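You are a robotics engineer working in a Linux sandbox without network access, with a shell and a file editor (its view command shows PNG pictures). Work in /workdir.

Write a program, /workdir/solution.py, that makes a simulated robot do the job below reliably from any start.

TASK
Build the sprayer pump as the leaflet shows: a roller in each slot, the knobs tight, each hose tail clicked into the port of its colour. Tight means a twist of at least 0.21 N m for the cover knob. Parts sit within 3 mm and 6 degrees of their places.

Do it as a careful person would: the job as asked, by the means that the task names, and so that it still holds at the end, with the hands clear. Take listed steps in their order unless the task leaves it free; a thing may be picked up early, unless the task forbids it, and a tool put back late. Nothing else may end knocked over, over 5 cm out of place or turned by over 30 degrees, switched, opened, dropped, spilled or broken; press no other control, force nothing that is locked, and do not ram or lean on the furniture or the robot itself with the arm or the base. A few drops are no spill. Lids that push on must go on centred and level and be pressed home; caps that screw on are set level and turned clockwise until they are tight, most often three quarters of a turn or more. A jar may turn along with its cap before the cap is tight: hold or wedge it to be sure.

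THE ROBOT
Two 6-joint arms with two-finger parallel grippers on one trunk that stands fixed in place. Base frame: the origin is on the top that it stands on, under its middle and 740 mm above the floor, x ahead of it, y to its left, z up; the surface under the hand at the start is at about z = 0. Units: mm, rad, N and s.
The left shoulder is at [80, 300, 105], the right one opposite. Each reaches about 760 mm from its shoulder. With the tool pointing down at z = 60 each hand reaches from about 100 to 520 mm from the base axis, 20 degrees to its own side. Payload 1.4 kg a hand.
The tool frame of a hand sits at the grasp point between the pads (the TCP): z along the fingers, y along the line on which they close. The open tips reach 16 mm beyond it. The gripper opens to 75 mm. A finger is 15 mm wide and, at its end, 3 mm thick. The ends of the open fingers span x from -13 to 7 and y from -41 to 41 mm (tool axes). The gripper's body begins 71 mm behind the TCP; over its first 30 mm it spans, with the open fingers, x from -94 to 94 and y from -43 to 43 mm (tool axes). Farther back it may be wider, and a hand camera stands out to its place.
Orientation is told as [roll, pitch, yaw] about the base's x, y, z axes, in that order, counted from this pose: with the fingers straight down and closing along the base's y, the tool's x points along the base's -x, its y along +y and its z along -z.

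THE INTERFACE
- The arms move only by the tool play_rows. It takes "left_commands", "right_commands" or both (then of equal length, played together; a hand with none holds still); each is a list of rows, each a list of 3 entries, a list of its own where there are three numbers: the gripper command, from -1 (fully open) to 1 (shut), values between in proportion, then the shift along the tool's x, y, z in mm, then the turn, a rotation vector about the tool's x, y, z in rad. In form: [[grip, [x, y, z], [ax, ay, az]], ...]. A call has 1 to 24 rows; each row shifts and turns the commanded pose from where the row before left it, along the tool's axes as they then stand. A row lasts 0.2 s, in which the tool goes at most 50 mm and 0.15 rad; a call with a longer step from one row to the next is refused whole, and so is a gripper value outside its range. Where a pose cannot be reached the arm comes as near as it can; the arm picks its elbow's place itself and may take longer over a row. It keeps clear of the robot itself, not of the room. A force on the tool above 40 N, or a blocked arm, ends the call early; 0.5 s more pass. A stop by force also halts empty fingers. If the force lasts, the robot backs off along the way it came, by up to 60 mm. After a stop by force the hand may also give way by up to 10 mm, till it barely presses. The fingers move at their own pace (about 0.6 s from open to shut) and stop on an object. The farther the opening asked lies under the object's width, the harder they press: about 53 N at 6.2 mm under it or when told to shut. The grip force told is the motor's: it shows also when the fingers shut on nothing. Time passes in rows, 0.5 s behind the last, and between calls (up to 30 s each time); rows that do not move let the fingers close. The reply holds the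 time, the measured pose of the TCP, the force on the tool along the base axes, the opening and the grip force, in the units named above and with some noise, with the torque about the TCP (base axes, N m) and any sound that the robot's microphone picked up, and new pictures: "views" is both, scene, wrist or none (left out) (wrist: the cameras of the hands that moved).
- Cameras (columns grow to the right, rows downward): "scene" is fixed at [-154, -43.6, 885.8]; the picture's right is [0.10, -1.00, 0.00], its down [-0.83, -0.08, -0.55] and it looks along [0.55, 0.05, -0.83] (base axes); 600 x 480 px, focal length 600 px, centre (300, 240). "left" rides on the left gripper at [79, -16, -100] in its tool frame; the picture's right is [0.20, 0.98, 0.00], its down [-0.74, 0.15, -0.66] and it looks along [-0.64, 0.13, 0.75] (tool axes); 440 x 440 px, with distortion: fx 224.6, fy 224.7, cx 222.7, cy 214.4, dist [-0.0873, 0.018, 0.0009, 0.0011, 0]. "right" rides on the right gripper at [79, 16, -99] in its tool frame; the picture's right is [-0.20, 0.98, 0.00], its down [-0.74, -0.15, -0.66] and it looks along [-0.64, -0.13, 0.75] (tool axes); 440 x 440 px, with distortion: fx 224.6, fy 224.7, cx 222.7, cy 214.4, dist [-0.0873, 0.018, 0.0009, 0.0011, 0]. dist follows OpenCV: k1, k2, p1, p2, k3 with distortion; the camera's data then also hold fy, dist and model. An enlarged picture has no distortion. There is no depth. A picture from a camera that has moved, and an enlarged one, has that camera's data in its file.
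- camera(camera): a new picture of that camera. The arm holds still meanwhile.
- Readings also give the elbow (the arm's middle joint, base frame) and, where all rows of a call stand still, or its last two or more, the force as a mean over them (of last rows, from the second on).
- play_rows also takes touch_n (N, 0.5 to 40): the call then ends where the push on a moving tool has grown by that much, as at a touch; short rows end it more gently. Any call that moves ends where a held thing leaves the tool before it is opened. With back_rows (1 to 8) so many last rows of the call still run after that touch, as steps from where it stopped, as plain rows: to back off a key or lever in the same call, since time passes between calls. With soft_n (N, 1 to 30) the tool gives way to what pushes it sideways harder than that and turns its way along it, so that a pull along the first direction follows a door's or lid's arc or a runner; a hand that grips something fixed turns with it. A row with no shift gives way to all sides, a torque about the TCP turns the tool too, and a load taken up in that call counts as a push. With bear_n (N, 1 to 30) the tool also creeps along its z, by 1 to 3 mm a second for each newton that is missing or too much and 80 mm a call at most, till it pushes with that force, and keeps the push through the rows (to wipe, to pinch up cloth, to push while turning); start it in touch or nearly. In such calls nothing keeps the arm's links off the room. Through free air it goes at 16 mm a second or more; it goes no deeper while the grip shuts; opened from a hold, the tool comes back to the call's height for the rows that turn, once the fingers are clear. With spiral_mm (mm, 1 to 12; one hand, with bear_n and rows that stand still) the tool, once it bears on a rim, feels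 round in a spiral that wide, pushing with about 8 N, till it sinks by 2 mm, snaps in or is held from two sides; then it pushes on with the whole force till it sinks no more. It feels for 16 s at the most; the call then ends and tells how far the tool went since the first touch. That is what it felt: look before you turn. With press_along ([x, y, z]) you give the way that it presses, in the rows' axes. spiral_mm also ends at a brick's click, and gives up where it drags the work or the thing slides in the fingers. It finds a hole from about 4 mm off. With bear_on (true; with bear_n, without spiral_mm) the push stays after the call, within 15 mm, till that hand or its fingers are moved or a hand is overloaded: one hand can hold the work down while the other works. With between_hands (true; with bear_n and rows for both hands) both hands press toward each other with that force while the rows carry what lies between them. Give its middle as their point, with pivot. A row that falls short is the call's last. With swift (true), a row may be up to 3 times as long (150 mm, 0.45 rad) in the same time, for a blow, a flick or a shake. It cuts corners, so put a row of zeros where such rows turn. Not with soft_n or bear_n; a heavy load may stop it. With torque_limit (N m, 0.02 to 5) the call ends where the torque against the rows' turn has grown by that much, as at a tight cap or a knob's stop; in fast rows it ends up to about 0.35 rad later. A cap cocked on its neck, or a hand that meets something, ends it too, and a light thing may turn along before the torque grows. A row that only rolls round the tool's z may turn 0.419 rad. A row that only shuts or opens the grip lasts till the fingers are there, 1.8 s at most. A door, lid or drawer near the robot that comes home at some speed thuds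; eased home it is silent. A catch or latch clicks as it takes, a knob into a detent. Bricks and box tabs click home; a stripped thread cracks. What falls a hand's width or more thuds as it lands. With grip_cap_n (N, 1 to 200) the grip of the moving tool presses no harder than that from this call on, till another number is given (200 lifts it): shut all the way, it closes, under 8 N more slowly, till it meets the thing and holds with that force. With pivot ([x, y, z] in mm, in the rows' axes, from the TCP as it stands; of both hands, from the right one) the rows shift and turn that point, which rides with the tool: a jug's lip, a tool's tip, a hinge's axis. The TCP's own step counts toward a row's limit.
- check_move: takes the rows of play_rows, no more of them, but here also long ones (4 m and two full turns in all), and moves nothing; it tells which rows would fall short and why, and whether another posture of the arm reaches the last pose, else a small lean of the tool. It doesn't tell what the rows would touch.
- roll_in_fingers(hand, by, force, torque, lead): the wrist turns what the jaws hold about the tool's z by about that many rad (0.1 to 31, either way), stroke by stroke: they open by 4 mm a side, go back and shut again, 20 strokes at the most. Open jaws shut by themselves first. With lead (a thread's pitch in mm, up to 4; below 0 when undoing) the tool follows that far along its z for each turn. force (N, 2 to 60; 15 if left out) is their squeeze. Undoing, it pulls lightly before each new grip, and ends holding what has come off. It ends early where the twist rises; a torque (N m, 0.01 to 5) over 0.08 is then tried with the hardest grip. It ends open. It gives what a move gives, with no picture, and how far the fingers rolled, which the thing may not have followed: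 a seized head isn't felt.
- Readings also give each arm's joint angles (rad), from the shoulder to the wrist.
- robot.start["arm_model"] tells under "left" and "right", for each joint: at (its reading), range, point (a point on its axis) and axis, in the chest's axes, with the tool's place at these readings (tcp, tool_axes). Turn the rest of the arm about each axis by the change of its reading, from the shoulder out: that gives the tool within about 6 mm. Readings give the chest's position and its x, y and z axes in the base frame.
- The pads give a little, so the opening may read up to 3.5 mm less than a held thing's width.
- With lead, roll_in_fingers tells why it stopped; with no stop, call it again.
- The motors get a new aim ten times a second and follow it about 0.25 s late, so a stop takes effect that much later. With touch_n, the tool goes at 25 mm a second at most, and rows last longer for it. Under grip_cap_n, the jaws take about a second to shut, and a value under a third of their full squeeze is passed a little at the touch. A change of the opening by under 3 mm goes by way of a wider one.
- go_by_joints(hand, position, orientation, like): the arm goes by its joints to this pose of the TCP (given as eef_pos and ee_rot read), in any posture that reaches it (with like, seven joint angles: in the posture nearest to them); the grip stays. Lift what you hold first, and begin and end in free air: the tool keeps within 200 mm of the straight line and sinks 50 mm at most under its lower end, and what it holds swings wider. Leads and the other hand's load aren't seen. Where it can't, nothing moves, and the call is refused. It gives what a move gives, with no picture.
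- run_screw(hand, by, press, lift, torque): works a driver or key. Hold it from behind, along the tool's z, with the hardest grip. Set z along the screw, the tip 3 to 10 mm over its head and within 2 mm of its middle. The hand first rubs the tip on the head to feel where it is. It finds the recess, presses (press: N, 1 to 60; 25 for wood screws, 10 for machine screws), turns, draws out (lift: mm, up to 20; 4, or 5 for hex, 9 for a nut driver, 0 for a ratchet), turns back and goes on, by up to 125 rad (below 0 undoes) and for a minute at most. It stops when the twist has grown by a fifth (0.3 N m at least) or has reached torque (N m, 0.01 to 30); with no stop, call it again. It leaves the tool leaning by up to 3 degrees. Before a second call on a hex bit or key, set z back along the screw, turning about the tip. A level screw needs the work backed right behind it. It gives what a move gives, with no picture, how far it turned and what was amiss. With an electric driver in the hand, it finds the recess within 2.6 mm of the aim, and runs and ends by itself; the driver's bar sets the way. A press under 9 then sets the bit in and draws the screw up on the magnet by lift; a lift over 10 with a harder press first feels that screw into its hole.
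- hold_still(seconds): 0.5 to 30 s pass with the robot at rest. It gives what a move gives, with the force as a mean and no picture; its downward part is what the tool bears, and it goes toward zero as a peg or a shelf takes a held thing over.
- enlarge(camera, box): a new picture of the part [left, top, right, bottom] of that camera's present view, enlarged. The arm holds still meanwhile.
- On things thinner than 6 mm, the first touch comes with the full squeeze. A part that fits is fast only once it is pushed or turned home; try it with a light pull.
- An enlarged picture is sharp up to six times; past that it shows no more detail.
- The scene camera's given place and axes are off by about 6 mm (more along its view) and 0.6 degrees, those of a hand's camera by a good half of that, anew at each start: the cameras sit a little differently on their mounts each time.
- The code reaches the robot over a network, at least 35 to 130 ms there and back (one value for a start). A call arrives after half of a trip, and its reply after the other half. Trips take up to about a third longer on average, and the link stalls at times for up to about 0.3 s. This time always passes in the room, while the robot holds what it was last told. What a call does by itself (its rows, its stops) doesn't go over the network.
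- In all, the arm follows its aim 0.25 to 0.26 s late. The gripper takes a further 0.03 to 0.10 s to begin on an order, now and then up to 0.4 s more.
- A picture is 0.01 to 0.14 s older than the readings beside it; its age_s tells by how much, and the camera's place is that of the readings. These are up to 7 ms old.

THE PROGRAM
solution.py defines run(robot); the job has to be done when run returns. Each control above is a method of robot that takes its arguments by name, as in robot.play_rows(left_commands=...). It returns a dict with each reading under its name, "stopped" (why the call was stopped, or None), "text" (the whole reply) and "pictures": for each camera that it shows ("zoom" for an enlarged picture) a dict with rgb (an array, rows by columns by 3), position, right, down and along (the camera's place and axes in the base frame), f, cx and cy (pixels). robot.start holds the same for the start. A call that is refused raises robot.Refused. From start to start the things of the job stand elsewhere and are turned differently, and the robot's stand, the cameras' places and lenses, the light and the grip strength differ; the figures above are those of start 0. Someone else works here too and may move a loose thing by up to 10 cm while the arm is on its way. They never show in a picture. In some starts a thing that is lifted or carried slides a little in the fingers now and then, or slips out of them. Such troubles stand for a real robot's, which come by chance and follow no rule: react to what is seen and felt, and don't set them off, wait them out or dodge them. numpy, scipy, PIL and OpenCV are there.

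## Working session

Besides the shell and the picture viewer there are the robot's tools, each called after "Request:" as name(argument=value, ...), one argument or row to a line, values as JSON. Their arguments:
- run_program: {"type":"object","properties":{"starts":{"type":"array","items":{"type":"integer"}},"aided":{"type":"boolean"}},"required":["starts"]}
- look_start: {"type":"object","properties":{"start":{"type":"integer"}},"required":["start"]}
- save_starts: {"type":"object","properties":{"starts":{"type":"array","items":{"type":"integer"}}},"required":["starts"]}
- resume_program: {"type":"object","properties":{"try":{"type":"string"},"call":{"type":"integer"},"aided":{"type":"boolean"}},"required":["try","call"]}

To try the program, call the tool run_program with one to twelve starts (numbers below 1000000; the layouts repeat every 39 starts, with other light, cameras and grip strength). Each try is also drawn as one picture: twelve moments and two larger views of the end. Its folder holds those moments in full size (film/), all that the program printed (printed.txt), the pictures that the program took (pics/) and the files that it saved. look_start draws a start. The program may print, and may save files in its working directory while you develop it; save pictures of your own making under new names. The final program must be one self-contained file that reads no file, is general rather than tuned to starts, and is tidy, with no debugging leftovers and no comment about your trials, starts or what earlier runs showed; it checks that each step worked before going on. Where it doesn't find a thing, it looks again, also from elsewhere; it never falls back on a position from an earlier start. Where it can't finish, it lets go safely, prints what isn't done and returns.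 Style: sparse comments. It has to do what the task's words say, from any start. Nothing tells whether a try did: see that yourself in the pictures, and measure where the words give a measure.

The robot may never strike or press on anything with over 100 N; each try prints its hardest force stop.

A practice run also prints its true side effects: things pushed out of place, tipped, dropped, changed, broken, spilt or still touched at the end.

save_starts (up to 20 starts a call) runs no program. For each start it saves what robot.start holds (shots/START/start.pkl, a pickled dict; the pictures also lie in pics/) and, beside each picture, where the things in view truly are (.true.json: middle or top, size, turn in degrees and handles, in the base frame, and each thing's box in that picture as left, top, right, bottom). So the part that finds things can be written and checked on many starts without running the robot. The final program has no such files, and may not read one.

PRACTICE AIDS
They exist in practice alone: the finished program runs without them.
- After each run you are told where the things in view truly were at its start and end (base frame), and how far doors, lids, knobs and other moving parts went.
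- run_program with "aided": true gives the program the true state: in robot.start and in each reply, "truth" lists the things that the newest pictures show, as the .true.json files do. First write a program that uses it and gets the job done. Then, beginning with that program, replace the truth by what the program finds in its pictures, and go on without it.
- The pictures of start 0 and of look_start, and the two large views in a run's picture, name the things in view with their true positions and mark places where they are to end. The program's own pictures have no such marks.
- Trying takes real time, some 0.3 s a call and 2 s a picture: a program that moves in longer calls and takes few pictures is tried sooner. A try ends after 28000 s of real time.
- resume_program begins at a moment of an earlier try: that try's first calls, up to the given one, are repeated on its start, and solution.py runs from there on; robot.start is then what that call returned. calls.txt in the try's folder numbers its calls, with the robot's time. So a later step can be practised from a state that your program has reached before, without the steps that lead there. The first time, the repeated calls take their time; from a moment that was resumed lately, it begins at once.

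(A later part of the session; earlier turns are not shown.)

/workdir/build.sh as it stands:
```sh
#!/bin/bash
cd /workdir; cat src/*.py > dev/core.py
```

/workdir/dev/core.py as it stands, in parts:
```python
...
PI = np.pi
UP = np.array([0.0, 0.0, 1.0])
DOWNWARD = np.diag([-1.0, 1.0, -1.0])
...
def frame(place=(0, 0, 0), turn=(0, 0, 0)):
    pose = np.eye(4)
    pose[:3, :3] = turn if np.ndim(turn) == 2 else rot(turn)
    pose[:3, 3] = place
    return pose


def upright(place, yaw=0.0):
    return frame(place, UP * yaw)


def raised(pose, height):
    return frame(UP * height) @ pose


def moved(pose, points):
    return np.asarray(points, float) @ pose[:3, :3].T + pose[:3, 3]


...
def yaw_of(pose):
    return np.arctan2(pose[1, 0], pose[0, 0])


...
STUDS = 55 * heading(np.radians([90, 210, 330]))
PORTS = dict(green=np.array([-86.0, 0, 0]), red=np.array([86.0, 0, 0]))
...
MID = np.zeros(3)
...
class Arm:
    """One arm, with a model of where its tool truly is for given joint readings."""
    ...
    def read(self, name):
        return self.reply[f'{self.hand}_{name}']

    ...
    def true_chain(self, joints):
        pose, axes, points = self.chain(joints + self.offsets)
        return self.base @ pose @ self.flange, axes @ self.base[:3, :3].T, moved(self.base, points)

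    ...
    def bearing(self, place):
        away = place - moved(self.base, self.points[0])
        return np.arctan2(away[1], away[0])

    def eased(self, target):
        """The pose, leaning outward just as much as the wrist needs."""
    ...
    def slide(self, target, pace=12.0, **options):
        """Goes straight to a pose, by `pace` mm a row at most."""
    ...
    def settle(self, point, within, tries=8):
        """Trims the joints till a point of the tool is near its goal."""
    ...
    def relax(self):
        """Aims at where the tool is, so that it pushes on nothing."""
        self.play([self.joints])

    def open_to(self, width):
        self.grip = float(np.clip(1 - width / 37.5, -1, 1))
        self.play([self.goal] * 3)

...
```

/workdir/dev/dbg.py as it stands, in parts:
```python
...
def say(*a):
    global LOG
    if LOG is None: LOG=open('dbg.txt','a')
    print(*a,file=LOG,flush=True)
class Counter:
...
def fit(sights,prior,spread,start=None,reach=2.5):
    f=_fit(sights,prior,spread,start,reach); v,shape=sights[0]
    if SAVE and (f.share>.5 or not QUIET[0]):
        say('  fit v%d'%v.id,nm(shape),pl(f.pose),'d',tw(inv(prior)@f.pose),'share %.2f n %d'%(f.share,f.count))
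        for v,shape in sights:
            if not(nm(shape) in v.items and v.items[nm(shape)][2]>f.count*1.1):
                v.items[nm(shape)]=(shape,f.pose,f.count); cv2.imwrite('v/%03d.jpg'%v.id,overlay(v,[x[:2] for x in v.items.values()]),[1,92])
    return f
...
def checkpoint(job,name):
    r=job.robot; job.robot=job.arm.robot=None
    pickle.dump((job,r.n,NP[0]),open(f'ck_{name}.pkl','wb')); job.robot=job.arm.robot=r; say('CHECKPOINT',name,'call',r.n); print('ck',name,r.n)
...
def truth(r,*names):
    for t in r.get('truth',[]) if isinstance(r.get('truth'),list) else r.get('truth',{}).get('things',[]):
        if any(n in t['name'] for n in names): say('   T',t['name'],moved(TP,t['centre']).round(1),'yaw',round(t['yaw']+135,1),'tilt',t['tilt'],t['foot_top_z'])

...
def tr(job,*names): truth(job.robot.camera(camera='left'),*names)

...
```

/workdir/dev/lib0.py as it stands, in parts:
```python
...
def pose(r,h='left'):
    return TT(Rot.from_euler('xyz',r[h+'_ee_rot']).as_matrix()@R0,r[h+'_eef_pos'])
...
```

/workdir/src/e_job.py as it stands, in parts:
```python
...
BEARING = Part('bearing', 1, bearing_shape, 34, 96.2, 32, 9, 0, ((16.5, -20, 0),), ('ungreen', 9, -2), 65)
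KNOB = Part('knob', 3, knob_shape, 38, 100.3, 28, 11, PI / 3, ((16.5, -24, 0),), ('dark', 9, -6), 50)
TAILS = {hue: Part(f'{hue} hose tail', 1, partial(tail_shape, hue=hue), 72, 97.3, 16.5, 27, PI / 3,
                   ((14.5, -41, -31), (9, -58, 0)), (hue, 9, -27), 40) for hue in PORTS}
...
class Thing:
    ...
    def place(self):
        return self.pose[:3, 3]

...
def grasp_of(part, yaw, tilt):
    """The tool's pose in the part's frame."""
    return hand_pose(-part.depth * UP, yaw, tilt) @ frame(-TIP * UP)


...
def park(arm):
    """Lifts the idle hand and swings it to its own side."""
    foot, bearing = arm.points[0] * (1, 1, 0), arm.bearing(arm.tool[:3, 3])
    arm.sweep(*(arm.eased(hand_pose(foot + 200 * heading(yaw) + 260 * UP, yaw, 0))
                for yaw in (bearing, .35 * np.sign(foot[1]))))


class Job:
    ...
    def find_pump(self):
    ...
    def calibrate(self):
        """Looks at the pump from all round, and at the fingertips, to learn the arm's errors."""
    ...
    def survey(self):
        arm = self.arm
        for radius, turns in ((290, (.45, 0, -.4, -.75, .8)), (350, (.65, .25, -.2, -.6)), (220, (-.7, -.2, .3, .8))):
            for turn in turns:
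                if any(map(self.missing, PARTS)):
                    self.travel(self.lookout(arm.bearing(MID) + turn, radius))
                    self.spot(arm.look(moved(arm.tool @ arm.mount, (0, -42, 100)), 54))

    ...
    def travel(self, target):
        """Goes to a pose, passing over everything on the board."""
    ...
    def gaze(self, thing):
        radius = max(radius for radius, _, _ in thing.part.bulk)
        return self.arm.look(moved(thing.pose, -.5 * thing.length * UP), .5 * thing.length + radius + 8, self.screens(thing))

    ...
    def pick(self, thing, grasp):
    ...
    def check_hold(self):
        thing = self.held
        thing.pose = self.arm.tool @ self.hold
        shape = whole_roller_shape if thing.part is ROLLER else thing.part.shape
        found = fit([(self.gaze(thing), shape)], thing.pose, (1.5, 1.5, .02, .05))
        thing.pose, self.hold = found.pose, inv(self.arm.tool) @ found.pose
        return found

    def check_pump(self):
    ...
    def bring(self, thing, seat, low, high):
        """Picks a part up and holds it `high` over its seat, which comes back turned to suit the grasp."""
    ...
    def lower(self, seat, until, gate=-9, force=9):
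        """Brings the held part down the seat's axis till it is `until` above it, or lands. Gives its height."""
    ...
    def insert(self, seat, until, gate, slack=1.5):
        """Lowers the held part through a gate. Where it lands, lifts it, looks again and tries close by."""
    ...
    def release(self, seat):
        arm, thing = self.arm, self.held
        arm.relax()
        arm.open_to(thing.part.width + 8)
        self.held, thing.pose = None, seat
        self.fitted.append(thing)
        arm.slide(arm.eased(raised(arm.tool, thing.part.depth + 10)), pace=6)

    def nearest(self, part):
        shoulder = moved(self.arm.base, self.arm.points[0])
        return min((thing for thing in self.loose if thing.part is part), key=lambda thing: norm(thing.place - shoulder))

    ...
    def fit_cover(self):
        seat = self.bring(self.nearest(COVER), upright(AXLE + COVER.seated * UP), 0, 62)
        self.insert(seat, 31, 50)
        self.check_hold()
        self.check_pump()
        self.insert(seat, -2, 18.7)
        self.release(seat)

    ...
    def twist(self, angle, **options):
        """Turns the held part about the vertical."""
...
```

```bash
cd /workdir && python3 - <<'E'
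p='src/e_job.py'; s=open(p).read()
s=s.replace("knob_shape, 38, 100.3, 28, 11,","knob_shape, 38, 100.3, 31, 9,")
open(p,'w').write(s)
E
./build.sh
cat > solution.py <<'E'
import sys; sys.path.insert(0,'/workdir/dev')
from dbg import *
def knob(job,si,tilt):
    arm=job.arm
    job.fit_cover(); tr(job,'pump cover')
    knob=job.nearest(KNOB); st=STUDS[si]; b=arm.bearing(st)
    seat=upright(st+KNOB.seated*UP)
    g=grasp_of(KNOB,arm.bearing(knob.place)-yaw_of(knob.pose),tilt); job.grasp=g
    gy=yaw_of(g@frame(MID,DOWNWARD)); seat=seat@upright(MID,b+PI/3-gy)
    job.pick(knob,g)
    job.travel(arm.eased(raised(job.pump@seat,34)@inv(job.hold))); arm.settle(job.foot,2.5)
    arm.slide(raised(job.pump@seat,24)@inv(job.hold),pace=5); job.check_hold(); job.check_pump()
    say(job.lower(seat,-2,8.7)); job.check_hold(); job.check_pump(); tr(job,'cover knob'); checkpoint(job,'landed')
    return knob,seat
def strokes(job,knob,seat):
    arm=job.arm
    for k in range(22):
        ok=job.twist(-2*PI/3,torque_limit=.25)
        if not ok: break
        z=moved(arm.tool,job.foot)[2]
        arm.open_to(KNOB.width+14)
        start=arm.true_chain(arm.goal)[0]
        job.twist(2*PI/3)
        found=fit([(job.gaze(knob),knob_shape)],knob.pose@upright(MID,0),(1,1,.01,.3),reach=3); knob.pose=found.pose
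        truth(LAST[0],'cover knob') if k%3==0 else 0
        arm.slide(upright((*moved(job.pump,seat[:3,3])[:2],knob.place[2]),yaw_of(seat))@inv(job.hold)); arm.settle(job.foot,1.5,3)
        arm.open_to(0)
    checkpoint(job,'tight'); tr(job,'cover knob')
    for k in range(14):
        job.twist(-.06)
    tr(job,'cover knob')
def run(robot):
    robot=Counter(robot); park(Arm(robot,'right')); job=Job(robot); job.find_pump(); job.calibrate(); job.survey(); arm=job.arm
    checkpoint(job,'survey'); which=os.getcwd()[-1]
    if which=='0': strokes(job,*knob(job,1,.06))
    if which=='2': strokes(job,*knob(job,0,.3))
    if which=='3':
        k,seat=knob(job,2,0)
        for i in range(3):
            r=robot.roll_in_fingers(hand='left',by=14,force=30,torque=.3,lead=1.25); say(r['clock'],r['text']); tr(job,'cover knob')
    if which=='1':
        for hue in PORTS:
            seat=job.bring(job.nearest(TAILS[hue]),upright(PORTS[hue]+97.3*UP),0,30)
            say(job.lower(seat,-2,17.3)); tr(job,hue)
            for f in (15,22,30): say('force',f,job.lower(seat,-3,force=f)); tr(job,hue)
            job.check_hold(); arm.relax()
            for i in range(4): arm.slide(raised(arm.true_chain(arm.goal)[0],2))
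            tr(job,hue)
            job.release(seat); tr(job,hue)
E
```

```text
(no output)
```

Request:
run_program(
  starts=[0,1,2,3],
  aided=true,
)

```text
start 0: the program ran to its end; ended at 445 s after 275 calls; force stops 0; side effects: rp knob0 is still touched; picture: runs/024_start0/film.png
truly, at the start (base frame, mm): rotor middle [537.0, 134.0, 60.0], turned -135.0 degrees; roller middle [527.0, 258.0, 30.0], turned -135.0 degrees; roller middle [491.0, 223.0, 30.0], turned -135.0 degrees; roller middle [456.0, 187.0, 30.0], turned -135.0 degrees; roller middle [490.0, 295.0, 30.0], turned -135.0 degrees; roller middle [455.0, 260.0, 30.0], turned -135.0 degrees; roller middle [419.0, 224.0, 30.0], turned -135.0 degrees; pump cover middle [261.0, -140.0, 39.0], turned -135.0 degrees; bearing middle [329.0, 166.0, 24.0], turned -135.0 degrees; cover knob middle [202.0, -4.0, 26.0], turned -135.0 degrees; cover knob middle [158.0, -47.0, 26.0], turned -135.0 degrees; cover knob middle [114.0, -91.0, 26.0], turned -135.0 degrees; green hose tail middle [279.0, 117.0, 43.0], turned -135.0 degrees; red hose tail middle [237.0, 74.0, 43.0], turned -135.0 degrees; lid middle [315.0, -428.0, 173.0], turned -135.0 degrees; spray can middle [315.0, -428.0, 89.0], turned -135.0 degrees
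truly, at the end (base frame, mm): rotor middle [538.0, 134.0, 60.0], turned -135.0 degrees; roller middle [492.0, 223.0, 30.0], turned -135.0 degrees; roller middle [456.0, 187.0, 30.0], turned -135.0 degrees; roller middle [455.0, 259.0, 30.0], turned -135.0 degrees; roller middle [420.0, 224.0, 30.0], turned -135.0 degrees; pump cover middle [371.0, 39.0, 79.0], turned -135.0 degrees; bearing middle [329.0, 166.0, 24.0], turned -135.0 degrees; cover knob middle [379.0, 99.0, 88.0], turned -89.0 degrees; cover knob middle [158.0, -47.0, 26.0], turned -135.0 degrees; cover knob middle [114.0, -91.0, 26.0], turned -135.0 degrees; green hose tail middle [280.0, 117.0, 43.0], turned -135.0 degrees; red hose tail middle [237.0, 74.0, 43.0], turned -135.0 degrees; pump body middle [370.0, 40.0, 49.0], turned -135.0 degrees; sprayer pump board middle [357.0, 53.0, 15.0], turned -135.0 degrees; lid middle [315.0, -428.0, 173.0], turned -135.0 degrees; spray can middle [315.0, -428.0, 89.0], turned -135.0 degrees
ck survey 49
ck landed 143
ck tight 259

start 1: the program ran to its end; ended at 207 s after 170 calls; force stops 0; side effects: none; picture: runs/024_start1/film.png
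truly, at the start (base frame, mm): rotor middle [537.0, 134.0, 60.0], turned -135.0 degrees; roller middle [527.0, 258.0, 30.0], turned -135.0 degrees; roller middle [491.0, 223.0, 30.0], turned -135.0 degrees; roller middle [456.0, 187.0, 30.0], turned -135.0 degrees; roller middle [490.0, 295.0, 30.0], turned -135.0 degrees; roller middle [455.0, 260.0, 30.0], turned -135.0 degrees; roller middle [419.0, 224.0, 30.0], turned -135.0 degrees; pump cover middle [261.0, -140.0, 39.0], turned -135.0 degrees; bearing middle [329.0, 166.0, 24.0], turned -135.0 degrees; cover knob middle [202.0, -4.0, 26.0], turned -135.0 degrees; cover knob middle [158.0, -47.0, 26.0], turned -135.0 degrees; cover knob middle [114.0, -91.0, 26.0], turned -135.0 degrees; green hose tail middle [279.0, 117.0, 43.0], turned -135.0 degrees; lid middle [315.0, -428.0, 173.0], turned -135.0 degrees; spray can middle [315.0, -428.0, 89.0], turned -135.0 degrees; ear defenders middle [159.0, -499.0, 41.0], turned -155.0 degrees
truly, at the end (base frame, mm): rotor middle [537.0, 134.0, 60.0], turned -135.0 degrees; roller middle [527.0, 258.0, 30.0], turned -135.0 degrees; roller middle [491.0, 223.0, 30.0], turned -135.0 degrees; roller middle [456.0, 187.0, 30.0], turned -135.0 degrees; roller middle [490.0, 295.0, 30.0], turned -135.0 degrees; roller middle [455.0, 260.0, 30.0], turned -135.0 degrees; roller middle [419.0, 224.0, 30.0], turned -135.0 degrees; pump cover middle [261.0, -140.0, 39.0], turned -135.0 degrees; bearing middle [329.0, 166.0, 24.0], turned -135.0 degrees; cover knob middle [202.0, -3.0, 26.0], turned -135.0 degrees; cover knob middle [158.0, -47.0, 26.0], turned -135.0 degrees; cover knob middle [114.0, -91.0, 26.0], turned -135.0 degrees; green hose tail middle [425.0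, 107.0, 69.0], turned -135.0 degrees; red hose tail middle [297.0, -4.0, 85.0], turned -134.0 degrees; lid middle [315.0, -428.0, 173.0], turned -135.0 degrees; pump body middle [370.0, 40.0, 49.0], turned -135.0 degrees
ck survey 49

start 2: the program ran to its end; ended at 476 s after 296 calls; force stops 0; side effects: rp knob0 is still touched; picture: runs/024_start2/film.png
truly, at the start (base frame, mm): rotor middle [537.0, 134.0, 60.0], turned -135.0 degrees; roller middle [527.0, 258.0, 30.0], turned -135.0 degrees; roller middle [491.0, 223.0, 30.0], turned -135.0 degrees; roller middle [456.0, 187.0, 30.0], turned -135.0 degrees; roller middle [490.0, 295.0, 30.0], turned -135.0 degrees; roller middle [455.0, 260.0, 30.0], turned -135.0 degrees; roller middle [419.0, 224.0, 30.0], turned -135.0 degrees; pump cover middle [261.0, -140.0, 39.0], turned -135.0 degrees; bearing middle [329.0, 166.0, 24.0], turned -135.0 degrees; cover knob middle [202.0, -4.0, 26.0], turned -135.0 degrees; cover knob middle [158.0, -47.0, 26.0], turned -135.0 degrees; cover knob middle [114.0, -91.0, 26.0], turned -135.0 degrees; green hose tail middle [279.0, 117.0, 43.0], turned -135.0 degrees; red hose tail middle [237.0, 74.0, 43.0], turned -135.0 degrees; lid middle [315.0, -428.0, 173.0], turned -135.0 degrees; spray can middle [315.0, -428.0, 89.0], turned -135.0 degrees
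truly, at the end (base frame, mm): rotor middle [538.0, 134.0, 60.0], turned -135.0 degrees; roller middle [527.0, 258.0, 30.0], turned -135.0 degrees; roller middle [492.0, 223.0, 30.0], turned -135.0 degrees; roller middle [456.0, 187.0, 30.0], turned -135.0 degrees; roller middle [490.0, 295.0, 30.0], turned -135.0 degrees; roller middle [455.0, 259.0, 30.0], turned -135.0 degrees; roller middle [419.0, 224.0, 30.0], turned -135.0 degrees; pump cover middle [371.0, 39.0, 79.0], turned -135.0 degrees; bearing middle [329.0, 166.0, 24.0], turned -135.0 degrees; cover knob middle [403.0, 7.0, 88.0], turned -103.0 degrees; cover knob middle [158.0, -47.0, 26.0], turned -135.0 degrees; cover knob middle [114.0, -91.0, 26.0], turned -135.0 degrees; green hose tail middle [279.0, 117.0, 43.0], turned -135.0 degrees; red hose tail middle [237.0, 74.0, 43.0], turned -135.0 degrees; pump body middle [370.0, 40.0, 49.0], turned -135.0 degrees; sprayer pump board middle [357.0, 53.0, 15.0], turned -135.0 degrees
ck survey 49
ck landed 153
ck tight 280

start 3: the program ran to its end; ended at 283 s after 196 calls; force stops 0; side effects: none; picture: runs/024_start3/film.png
truly, at the start (base frame, mm): rotor middle [537.0, 134.0, 60.0], turned -135.0 degrees; roller middle [527.0, 258.0, 30.0], turned -135.0 degrees; roller middle [491.0, 223.0, 30.0], turned -135.0 degrees; roller middle [456.0, 187.0, 30.0], turned -135.0 degrees; roller middle [490.0, 295.0, 30.0], turned -135.0 degrees; roller middle [455.0, 260.0, 30.0], turned -135.0 degrees; roller middle [419.0, 224.0, 30.0], turned -135.0 degrees; pump cover middle [261.0, -140.0, 39.0], turned -135.0 degrees; bearing middle [329.0, 166.0, 24.0], turned -135.0 degrees; cover knob middle [202.0, -4.0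, 26.0], turned -135.0 degrees; cover knob middle [158.0, -47.0, 26.0], turned -135.0 degrees; cover knob middle [114.0, -91.0, 26.0], turned -135.0 degrees; green hose tail middle [279.0, 117.0, 43.0], turned -135.0 degrees; red hose tail middle [237.0, 74.0, 43.0], turned -135.0 degrees; lid middle [315.0, -428.0, 173.0], turned -135.0 degrees; spray can middle [315.0, -428.0, 89.0], turned -135.0 degrees
truly, at the end (base frame, mm): rotor middle [537.0, 134.0, 60.0], turned -135.0 degrees; roller middle [527.0, 258.0, 30.0], turned -135.0 degrees; roller middle [491.0, 223.0, 30.0], turned -135.0 degrees; roller middle [456.0, 187.0, 30.0], turned -135.0 degrees; roller middle [490.0, 295.0, 30.0], turned -135.0 degrees; roller middle [455.0, 259.0, 30.0], turned -135.0 degrees; roller middle [419.0, 224.0, 30.0], turned -135.0 degrees; pump cover middle [371.0, 39.0, 79.0], turned -135.0 degrees; bearing middle [329.0, 166.0, 24.0], turned -135.0 degrees; cover knob middle [311.0, 32.0, 95.0], turned 129.0 degrees; cover knob middle [158.0, -47.0, 26.0], turned -135.0 degrees; cover knob middle [114.0, -91.0, 26.0], turned -135.0 degrees; green hose tail middle [279.0, 117.0, 43.0], turned -135.0 degrees; red hose tail middle [237.0, 74.0, 43.0], turned -135.0 degrees; pump body middle [370.0, 40.0, 49.0], turned -135.0 degrees; sprayer pump board middle [357.0, 53.0, 15.0], turned -135.0 degrees
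ck survey 49
ck landed 190
```

```bash
cd /workdir; for r in runs/024_start*; do echo $r; ls -l --time-style=full-iso $r/v/001.pkl $r/dbg.txt | awk '{print $7}'; done
```

```text
runs/024_start0
18:58:24.041857976
18:43:26.897804647
runs/024_start1
18:50:05.357828333
18:43:27.737804697
runs/024_start2
18:59:12.409860851
18:43:26.651163527
runs/024_start3
18:51:49.449834520
18:43:27.164343618
```

```bash
cd /workdir && f=runs/024_start0/dbg.txt; sed -n '/CHECKPOINT landed/,$p' $f | grep -E "n22|n2[0-9]|fit v|  T cover knob \[-|CHECK|STOP|n[12] .*w (29|30)" | cut -c1-215 | awk 'NR<14 || NR>48'
```

```text
CHECKPOINT landed call 143
 144  181.4 n21 foot -48.3 -27.2  83.5 lag  -0.5   0.2   0.5 |  -0.5   1.3   2.4 F  -0.3   6.5   3.6 Tz 0.09 s0 1.0 w 29.2 53.2  {'torque_limit': 0.25}
 146  188.0 n21 foot -41.2 -26.2  81.3 lag   5.8   1.3  -1.7 |  -0.6  -0.3  -2.1 F  -1.4   9.0   3.3 Tz -0.06 s0 -1.0 w 45.0 0.1  
  fit v41 knob (-48.30 -27.62 108.28 yaw 93.7 lean 0.87 0.01) d [0.30 1.08 0.99 | 0.05 -0.19 2.03] share 0.89 n 92
   T cover knob [-47.4 -28.1  95. ] yaw -27.0 tilt 0 [83.0, 107.0]
 152  196.9 n21 foot -49.0 -29.1  84.2 lag  -2.7  -1.4  -0.1 |  -0.2   0.6   2.6 F  -1.7   8.1   0.5 Tz 0.10 s0 1.0 w 28.7 52.8  {'torque_limit': 0.25}
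 154  203.5 n21 foot -44.2 -30.1  83.8 lag   1.5  -2.4  -0.5 |  -0.3  -0.5  -1.2 F  -2.5   9.3   2.0 Tz -0.07 s0 -1.0 w 45.2 0.0  
  fit v42 knob (-48.20 -27.44 107.11 yaw 94.8 lean 0.73 0.00) d [0.17 -0.13 -1.17 | -0.14 0.00 1.12] share 0.89 n 92
 161  212.7 n21 foot -49.3 -28.0  83.4 lag  -3.1  -0.1   0.3 |  -0.5   0.4   3.6 F  -0.5   5.4   2.6 Tz 0.08 s0 1.0 w 29.2 52.8  {'torque_limit': 0.25}
 163  219.3 n21 foot -46.0 -28.2  80.8 lag  -0.4  -0.3  -2.3 |  -0.4  -0.7  -0.9 F  -1.7   8.8   1.8 Tz -0.06 s0 -1.0 w 45.1 0.0  
  fit v43 knob (-48.54 -27.38 106.63 yaw 96.5 lean 0.70 -0.07) d [0.09 0.33 -0.48 | -0.03 -0.07 1.67] share 0.92 n 95
 167  226.3 n21 foot -51.2 -29.0  81.0 lag  -4.8  -1.0  -1.7 |  -0.8   0.8   3.8 F   0.5   6.9   0.4 Tz 0.09 s0 1.0 w 29.2 53.3  {'torque_limit': 0.25}
 169  232.9 n21 foot -45.1 -28.6  81.3 lag   0.5  -0.7  -1.4 |  -0.5  -0.5  -1.0 F  -2.3   8.4   3.0 Tz -0.07 s0 -1.0 w 45.4 0.1  
 235  379.5 n21 foot -50.2 -28.3  78.1 lag  -4.1  -0.4  -0.4 |  -0.5   0.3   3.6 F  -0.8   6.7  -0.3 Tz 0.10 s0 1.0 w 28.9 52.1  {'torque_limit': 0.25}
 237  385.9 n21 foot -46.4 -29.4  77.3 lag  -0.8  -1.5  -1.1 |  -0.4  -0.7  -0.9 F  -1.9   9.3   2.2 Tz -0.04 s0 -1.0 w 45.1 0.1  
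  fit v55 knob (-48.69 -27.46 101.84 yaw 124.7 lean 0.61 -0.24) d [-0.19 0.01 -0.61 | 0.02 -0.03 1.92] share 0.88 n 90
 241  393.7 n21 foot -50.9 -29.2  77.6 lag  -4.8  -1.4  -0.2 |  -0.4   0.3   3.2 F  -0.9   8.7   1.2 Tz 0.08 s0 1.0 w 29.1 53.0  {'torque_limit': 0.25}
 243  400.3 n21 foot -45.8 -29.8  77.4 lag  -0.1  -1.9  -0.4 |  -0.4  -0.5  -0.9 F  -1.4   9.0   2.0 Tz -0.07 s0 -1.0 w 44.9 0.2  
  fit v56 knob (-49.00 -27.28 101.67 yaw 126.5 lean 0.66 -0.26) d [0.33 0.15 -0.17 | 0.03 -0.05 1.82] share 0.87 n 89
   T cover knob [-48.1 -27.4  89. ] yaw 6.0 tilt 0 [77.0, 101.0]
 247  407.8 n21 foot -51.4 -29.5  77.6 lag  -5.2  -1.5  -0.1 |  -0.7   0.6   3.5 F  -0.1   8.1  -0.3 Tz 0.10 s0 1.0 w 29.2 53.4  {'torque_limit': 0.25}
 249  414.3 n21 foot -47.1 -28.1  78.5 lag  -1.4  -0.4   0.8 |  -0.2  -0.5  -1.0 F  -2.6   9.3   2.9 Tz -0.03 s0 -1.0 w 45.2 0.0  
  fit v57 knob (-48.94 -27.13 101.23 yaw 128.6 lean 0.58 -0.16) d [0.08 -0.13 -0.44 | -0.00 0.14 2.05] share 0.86 n 88
 253  421.7 n21 foot -50.4 -28.9  77.2 lag  -4.4  -1.1  -0.1 |  -0.2   0.2   3.0 F   0.0   8.9   1.5 Tz 0.07 s0 1.0 w 29.3 52.7  {'torque_limit': 0.25}
 255  428.3 n21 foot -46.6 -27.2  77.7 lag  -1.0   0.4   0.5 |   0.1  -0.6  -0.9 F  -1.8   8.2   2.0 Tz -0.05 s0 -1.0 w 45.4 0.1  
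  fit v58 knob (-49.21 -26.70 101.07 yaw 130.2 lean 0.69 -0.27) d [0.50 -0.06 -0.16 | 0.02 -0.16 1.62] share 0.84 n 87
 259  434.3 n21 foot -48.8 -29.2  76.6 lag   0.0   0.0   0.0 |   0.0  -0.0   0.0 F  -0.5   0.4   0.2 Tz -0.15 s0 1.0 w 29.5 53.4 STOP stopped in row 11 (left hand): the torque grew by the amount asked; the commanded
CHECKPOINT tight call 259
   T cover knob [-48.1 -27.4  88. ] yaw 75.0 tilt 0 [76.0, 100.0]
 261  435.1 n1  foot -48.0 -29.3  76.5 lag   0.8  -0.1  -0.1 |  -0.0  -0.1   3.0 F  -0.4  -0.6  -0.2 Tz 0.29 s0 1.0 w 29.5 52.8  
 262  435.8 n1  foot -47.8 -29.1  76.5 lag   1.0   0.1  -0.1 |  -0.0  -0.1   4.1 F   1.3  -9.0  -0.3 Tz 0.40 s0 1.0 w 29.5 53.1  
 263  436.6 n1  foot -47.9 -28.8  76.5 lag   0.9   0.3  -0.1 |   0.1  -0.1   4.5 F   1.3 -11.2  -2.0 Tz 0.51 s0 1.0 w 29.5 53.4  
 264  437.3 n1  foot -47.8 -28.9  76.4 lag   1.0   0.3  -0.2 |  -0.1   0.0   4.6 F  -4.2   5.2   3.4 Tz 0.57 s0 1.0 w 29.5 52.8  
 265  438.1 n1  foot -47.8 -29.6  76.2 lag   1.0  -0.4  -0.4 |  -0.0   0.0   5.3 F  -4.1   9.1   6.3 Tz 0.67 s0 1.0 w 29.5 53.0  
 266  438.8 n1  foot -47.8 -29.4  76.3 lag   1.1  -0.3  -0.3 |   0.2   0.2   5.4 F  -4.9   9.4   5.2 Tz 0.72 s0 1.0 w 29.5 53.0  
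 267  439.6 n1  foot -47.9 -28.9  76.1 lag   1.0   0.2  -0.5 |   0.1   0.1   6.0 F   0.4 -11.2  -1.0 Tz 0.76 s0 1.0 w 29.5 53.0  
 268  440.3 n1  foot -47.9 -29.4  76.2 lag   1.1  -0.3  -0.4 |   0.2   0.3   6.1 F  -4.7   7.0   5.0 Tz 0.85 s0 1.0 w 29.5 53.1  
 269  441.1 n1  foot -48.3 -29.3  76.1 lag   0.6  -0.1  -0.4 |   0.1   0.2   7.2 F  -1.1   3.0   1.7 Tz 0.89 s0 1.0 w 29.5 53.3  
 270  441.8 n1  foot -48.3 -28.8  76.0 lag   0.7   0.4  -0.6 |   0.1   0.2   7.2 F  -0.6  -1.3   0.9 Tz 0.96 s0 1.0 w 29.5 53.1  
 271  442.6 n1  foot -48.1 -29.9  76.0 lag   0.9  -0.6  -0.6 |   0.0   0.4   7.1 F  -3.0   6.2   5.7 Tz 0.95 s0 1.0 w 29.8 53.0  
 272  443.3 n1  foot -48.3 -28.9  75.9 lag   0.7   0.3  -0.7 |   0.1   0.5   6.8 F  -1.4   0.4   0.3 Tz 0.87 s0 1.0 w 29.8 53.2  
 273  444.1 n1  foot -48.8 -30.0  75.9 lag   0.3  -0.7  -0.7 |  -0.1   0.6   6.2 F  -2.7   7.9   6.1 Tz 0.77 s0 1.0 w 29.3 52.8  
 274  444.8 n1  foot -48.9 -29.4  75.9 lag   0.1  -0.2  -0.7 |   0.2   0.4   5.6 F  -1.7   7.5   6.9 Tz 0.63 s0 1.0 w 29.4 52.7  
   T cover knob [-48.1 -27.4  88. ] yaw 46.0 tilt 0 [76.0, 100.0]
```

```bash
cd /workdir && f=runs/024_start2/dbg.txt; sed -n '/CHECKPOINT tight/,$p' $f | cut -c1-160 | grep -v "knob \[2"; grep -B4 "CHECKPOINT tight" $f | cut -c1-260;  echo; sed -n '/CHECKPOINT landed/,$p' runs/024_start3/dbg.txt | grep -v -E "^(right|chest|left_(elb|joint|ee))" | cut -c1-250 | head -20; grep -c foot runs/024_start3/dbg.txt
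```

```text
CHECKPOINT tight call 280
   T cover knob [ 0.  54.7 88. ] yaw 68.0 tilt 0 [76.0, 100.0]
 282  465.7 n1  foot  -0.7  55.3  76.0 lag   0.6  -0.0   0.0 |  -0.0  -0.2   3.1 F   1.3  10.6   6.8 Tz 0.32 s0 0.2 w 29.3 60.0  
 283  466.5 n1  foot  -0.4  55.5  76.0 lag   1.1   0.1  -0.0 |   0.2  -0.1   4.3 F   0.4  -0.2   0.5 Tz 0.50 s0 0.2 w 29.3 59.9  
 284  467.2 n1  foot  -0.4  55.4  76.4 lag   1.0   0.1   0.3 |  -0.0  -0.2   4.7 F   0.4  -6.5   0.0 Tz 0.49 s0 0.2 w 29.3 59.6  
 285  468.2 n1  foot  -0.7  55.7  75.9 lag   0.8   0.2  -0.1 |   0.2  -0.0   4.6 F   0.4 -11.2  -1.5 Tz 0.56 s0 1.0 w 29.3 59.4  
 286  469.0 n1  foot  -0.3  55.6  76.3 lag   1.2   0.3   0.2 |   0.0  -0.2   5.4 F   1.6  -6.9  -0.1 Tz 0.62 s0 0.2 w 29.3 59.8  
 287  469.7 n1  foot  -0.4  55.7  76.1 lag   1.0   0.4   0.1 |  -0.0  -0.2   5.7 F   2.0 -13.2  -2.3 Tz 0.67 s0 -0.2 w 29.3 60.0  
 288  470.5 n1  foot   0.1  55.8  75.7 lag   1.7   0.4  -0.3 |   0.3  -0.1   5.9 F   2.1 -12.4  -1.7 Tz 0.76 s0 -0.2 w 29.3 60.2  
 289  471.3 n1  foot   0.3  55.5  76.3 lag   1.8   0.1   0.3 |   0.0  -0.2   6.5 F   0.8   4.3   1.6 Tz 0.85 s0 0.2 w 29.3 60.1  
 290  472.0 n1  foot   0.6  55.5  76.0 lag   2.2   0.2  -0.0 |  -0.0  -0.2   7.0 F   0.8   9.8   6.5 Tz 0.96 s0 0.2 w 29.3 59.9  
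 291  472.9 n1  foot   0.7  55.5  75.9 lag   2.4   0.1  -0.1 |  -0.0  -0.2   7.4 F   1.9   7.9   4.9 Tz 0.96 s0 -0.2 w 29.3 60.3  
 292  473.7 n1  foot   0.5  55.5  76.0 lag   2.2   0.2  -0.0 |  -0.0  -0.2   7.9 F   2.1  -2.4  -0.4 Tz 1.02 s0 -0.2 w 29.3 60.1  
 293  474.5 n1  foot   0.4  55.6  75.9 lag   2.0   0.2  -0.1 |   0.1  -0.3   8.1 F   1.1   3.3   1.6 Tz 1.12 s0 -0.2 w 29.3 59.8  
 294  475.2 n1  foot   1.0  55.7  75.9 lag   2.7   0.3  -0.1 |  -0.1  -0.3   8.4 F   2.5   0.8  -0.2 Tz 1.21 s0 -1.0 w 29.3 60.1  
 295  476.0 n1  foot   1.2  56.3  75.7 lag   2.8   0.8  -0.3 |   0.0  -0.3   8.1 F   1.6  -2.8  -0.1 Tz 1.09 s0 -1.0 w 29.3 59.6  
   T cover knob [ 0.  54.7 88. ] yaw 32.0 tilt 0 [76.0, 100.0]
 277  460.3 n1  foot  -0.2  53.2  73.1 lag  -0.1  -1.9  -3.0 |  -0.7   0.1   0.4 F   0.3   7.5   1.2 Tz -0.07 s0 1.0 w 45.4 0.0  
 278  461.0 n1  foot  -0.1  55.9  76.2 lag   0.0   0.4   0.1 |   0.1   0.1   0.4 F  -0.3   9.7   3.8 Tz -0.07 s0 0.2 w 45.4 0.1  
 279  462.4 n3  foot  -0.8  55.4  76.6 lag  -0.6   0.0   0.5 |  -0.0   0.3   0.5 F  -0.8 -15.2  -4.7 Tz -0.05 s0 1.0 w 29.3 59.7  
 280  464.9 n21 foot  -1.3  55.5  76.0 lag   0.0   0.0   0.0 |  -0.0  -0.0  -0.0 F  -1.6  -0.8   0.4 Tz -0.19 s0 1.0 w 29.3 59.7 STOP stopped in row 6 (left hand): the torque grew by the amount asked; the commanded pose is now the measured one {'torque_limit':
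CHECKPOINT tight call 280

CHECKPOINT landed call 190
245.5 clock: 245.5
left_force: [-3.9, 9.4, -1.1]
left_torque: [-0.35, -0.04, 0.03]
left_grip_width: 28.9
left_grip_force: 27.8
fingers rolled: 2.845
strokes: 5
stopped: the arm has no room for the strokes
   T cover knob [ 47.4 -28.1  95. ] yaw 276.0 tilt 0 [83.0, 107.0]
   T cover knob [211.4 -80.4  26. ] yaw 0.0 tilt 0 [14.0, 38.0]
   T cover knob [273.7 -80.4  26. ] yaw 0.0 tilt 0 [14.0, 38.0]
270.2 clock: 270.2
left_force: [3.1, 0.3, 1.0]
left_torque: [-0.15, 0.22, 0.03]
left_grip_width: 28.8
left_grip_force: 27.4
fingers rolled: 0.052
strokes: 3
stopped: the arm has no room for the strokes
107
```

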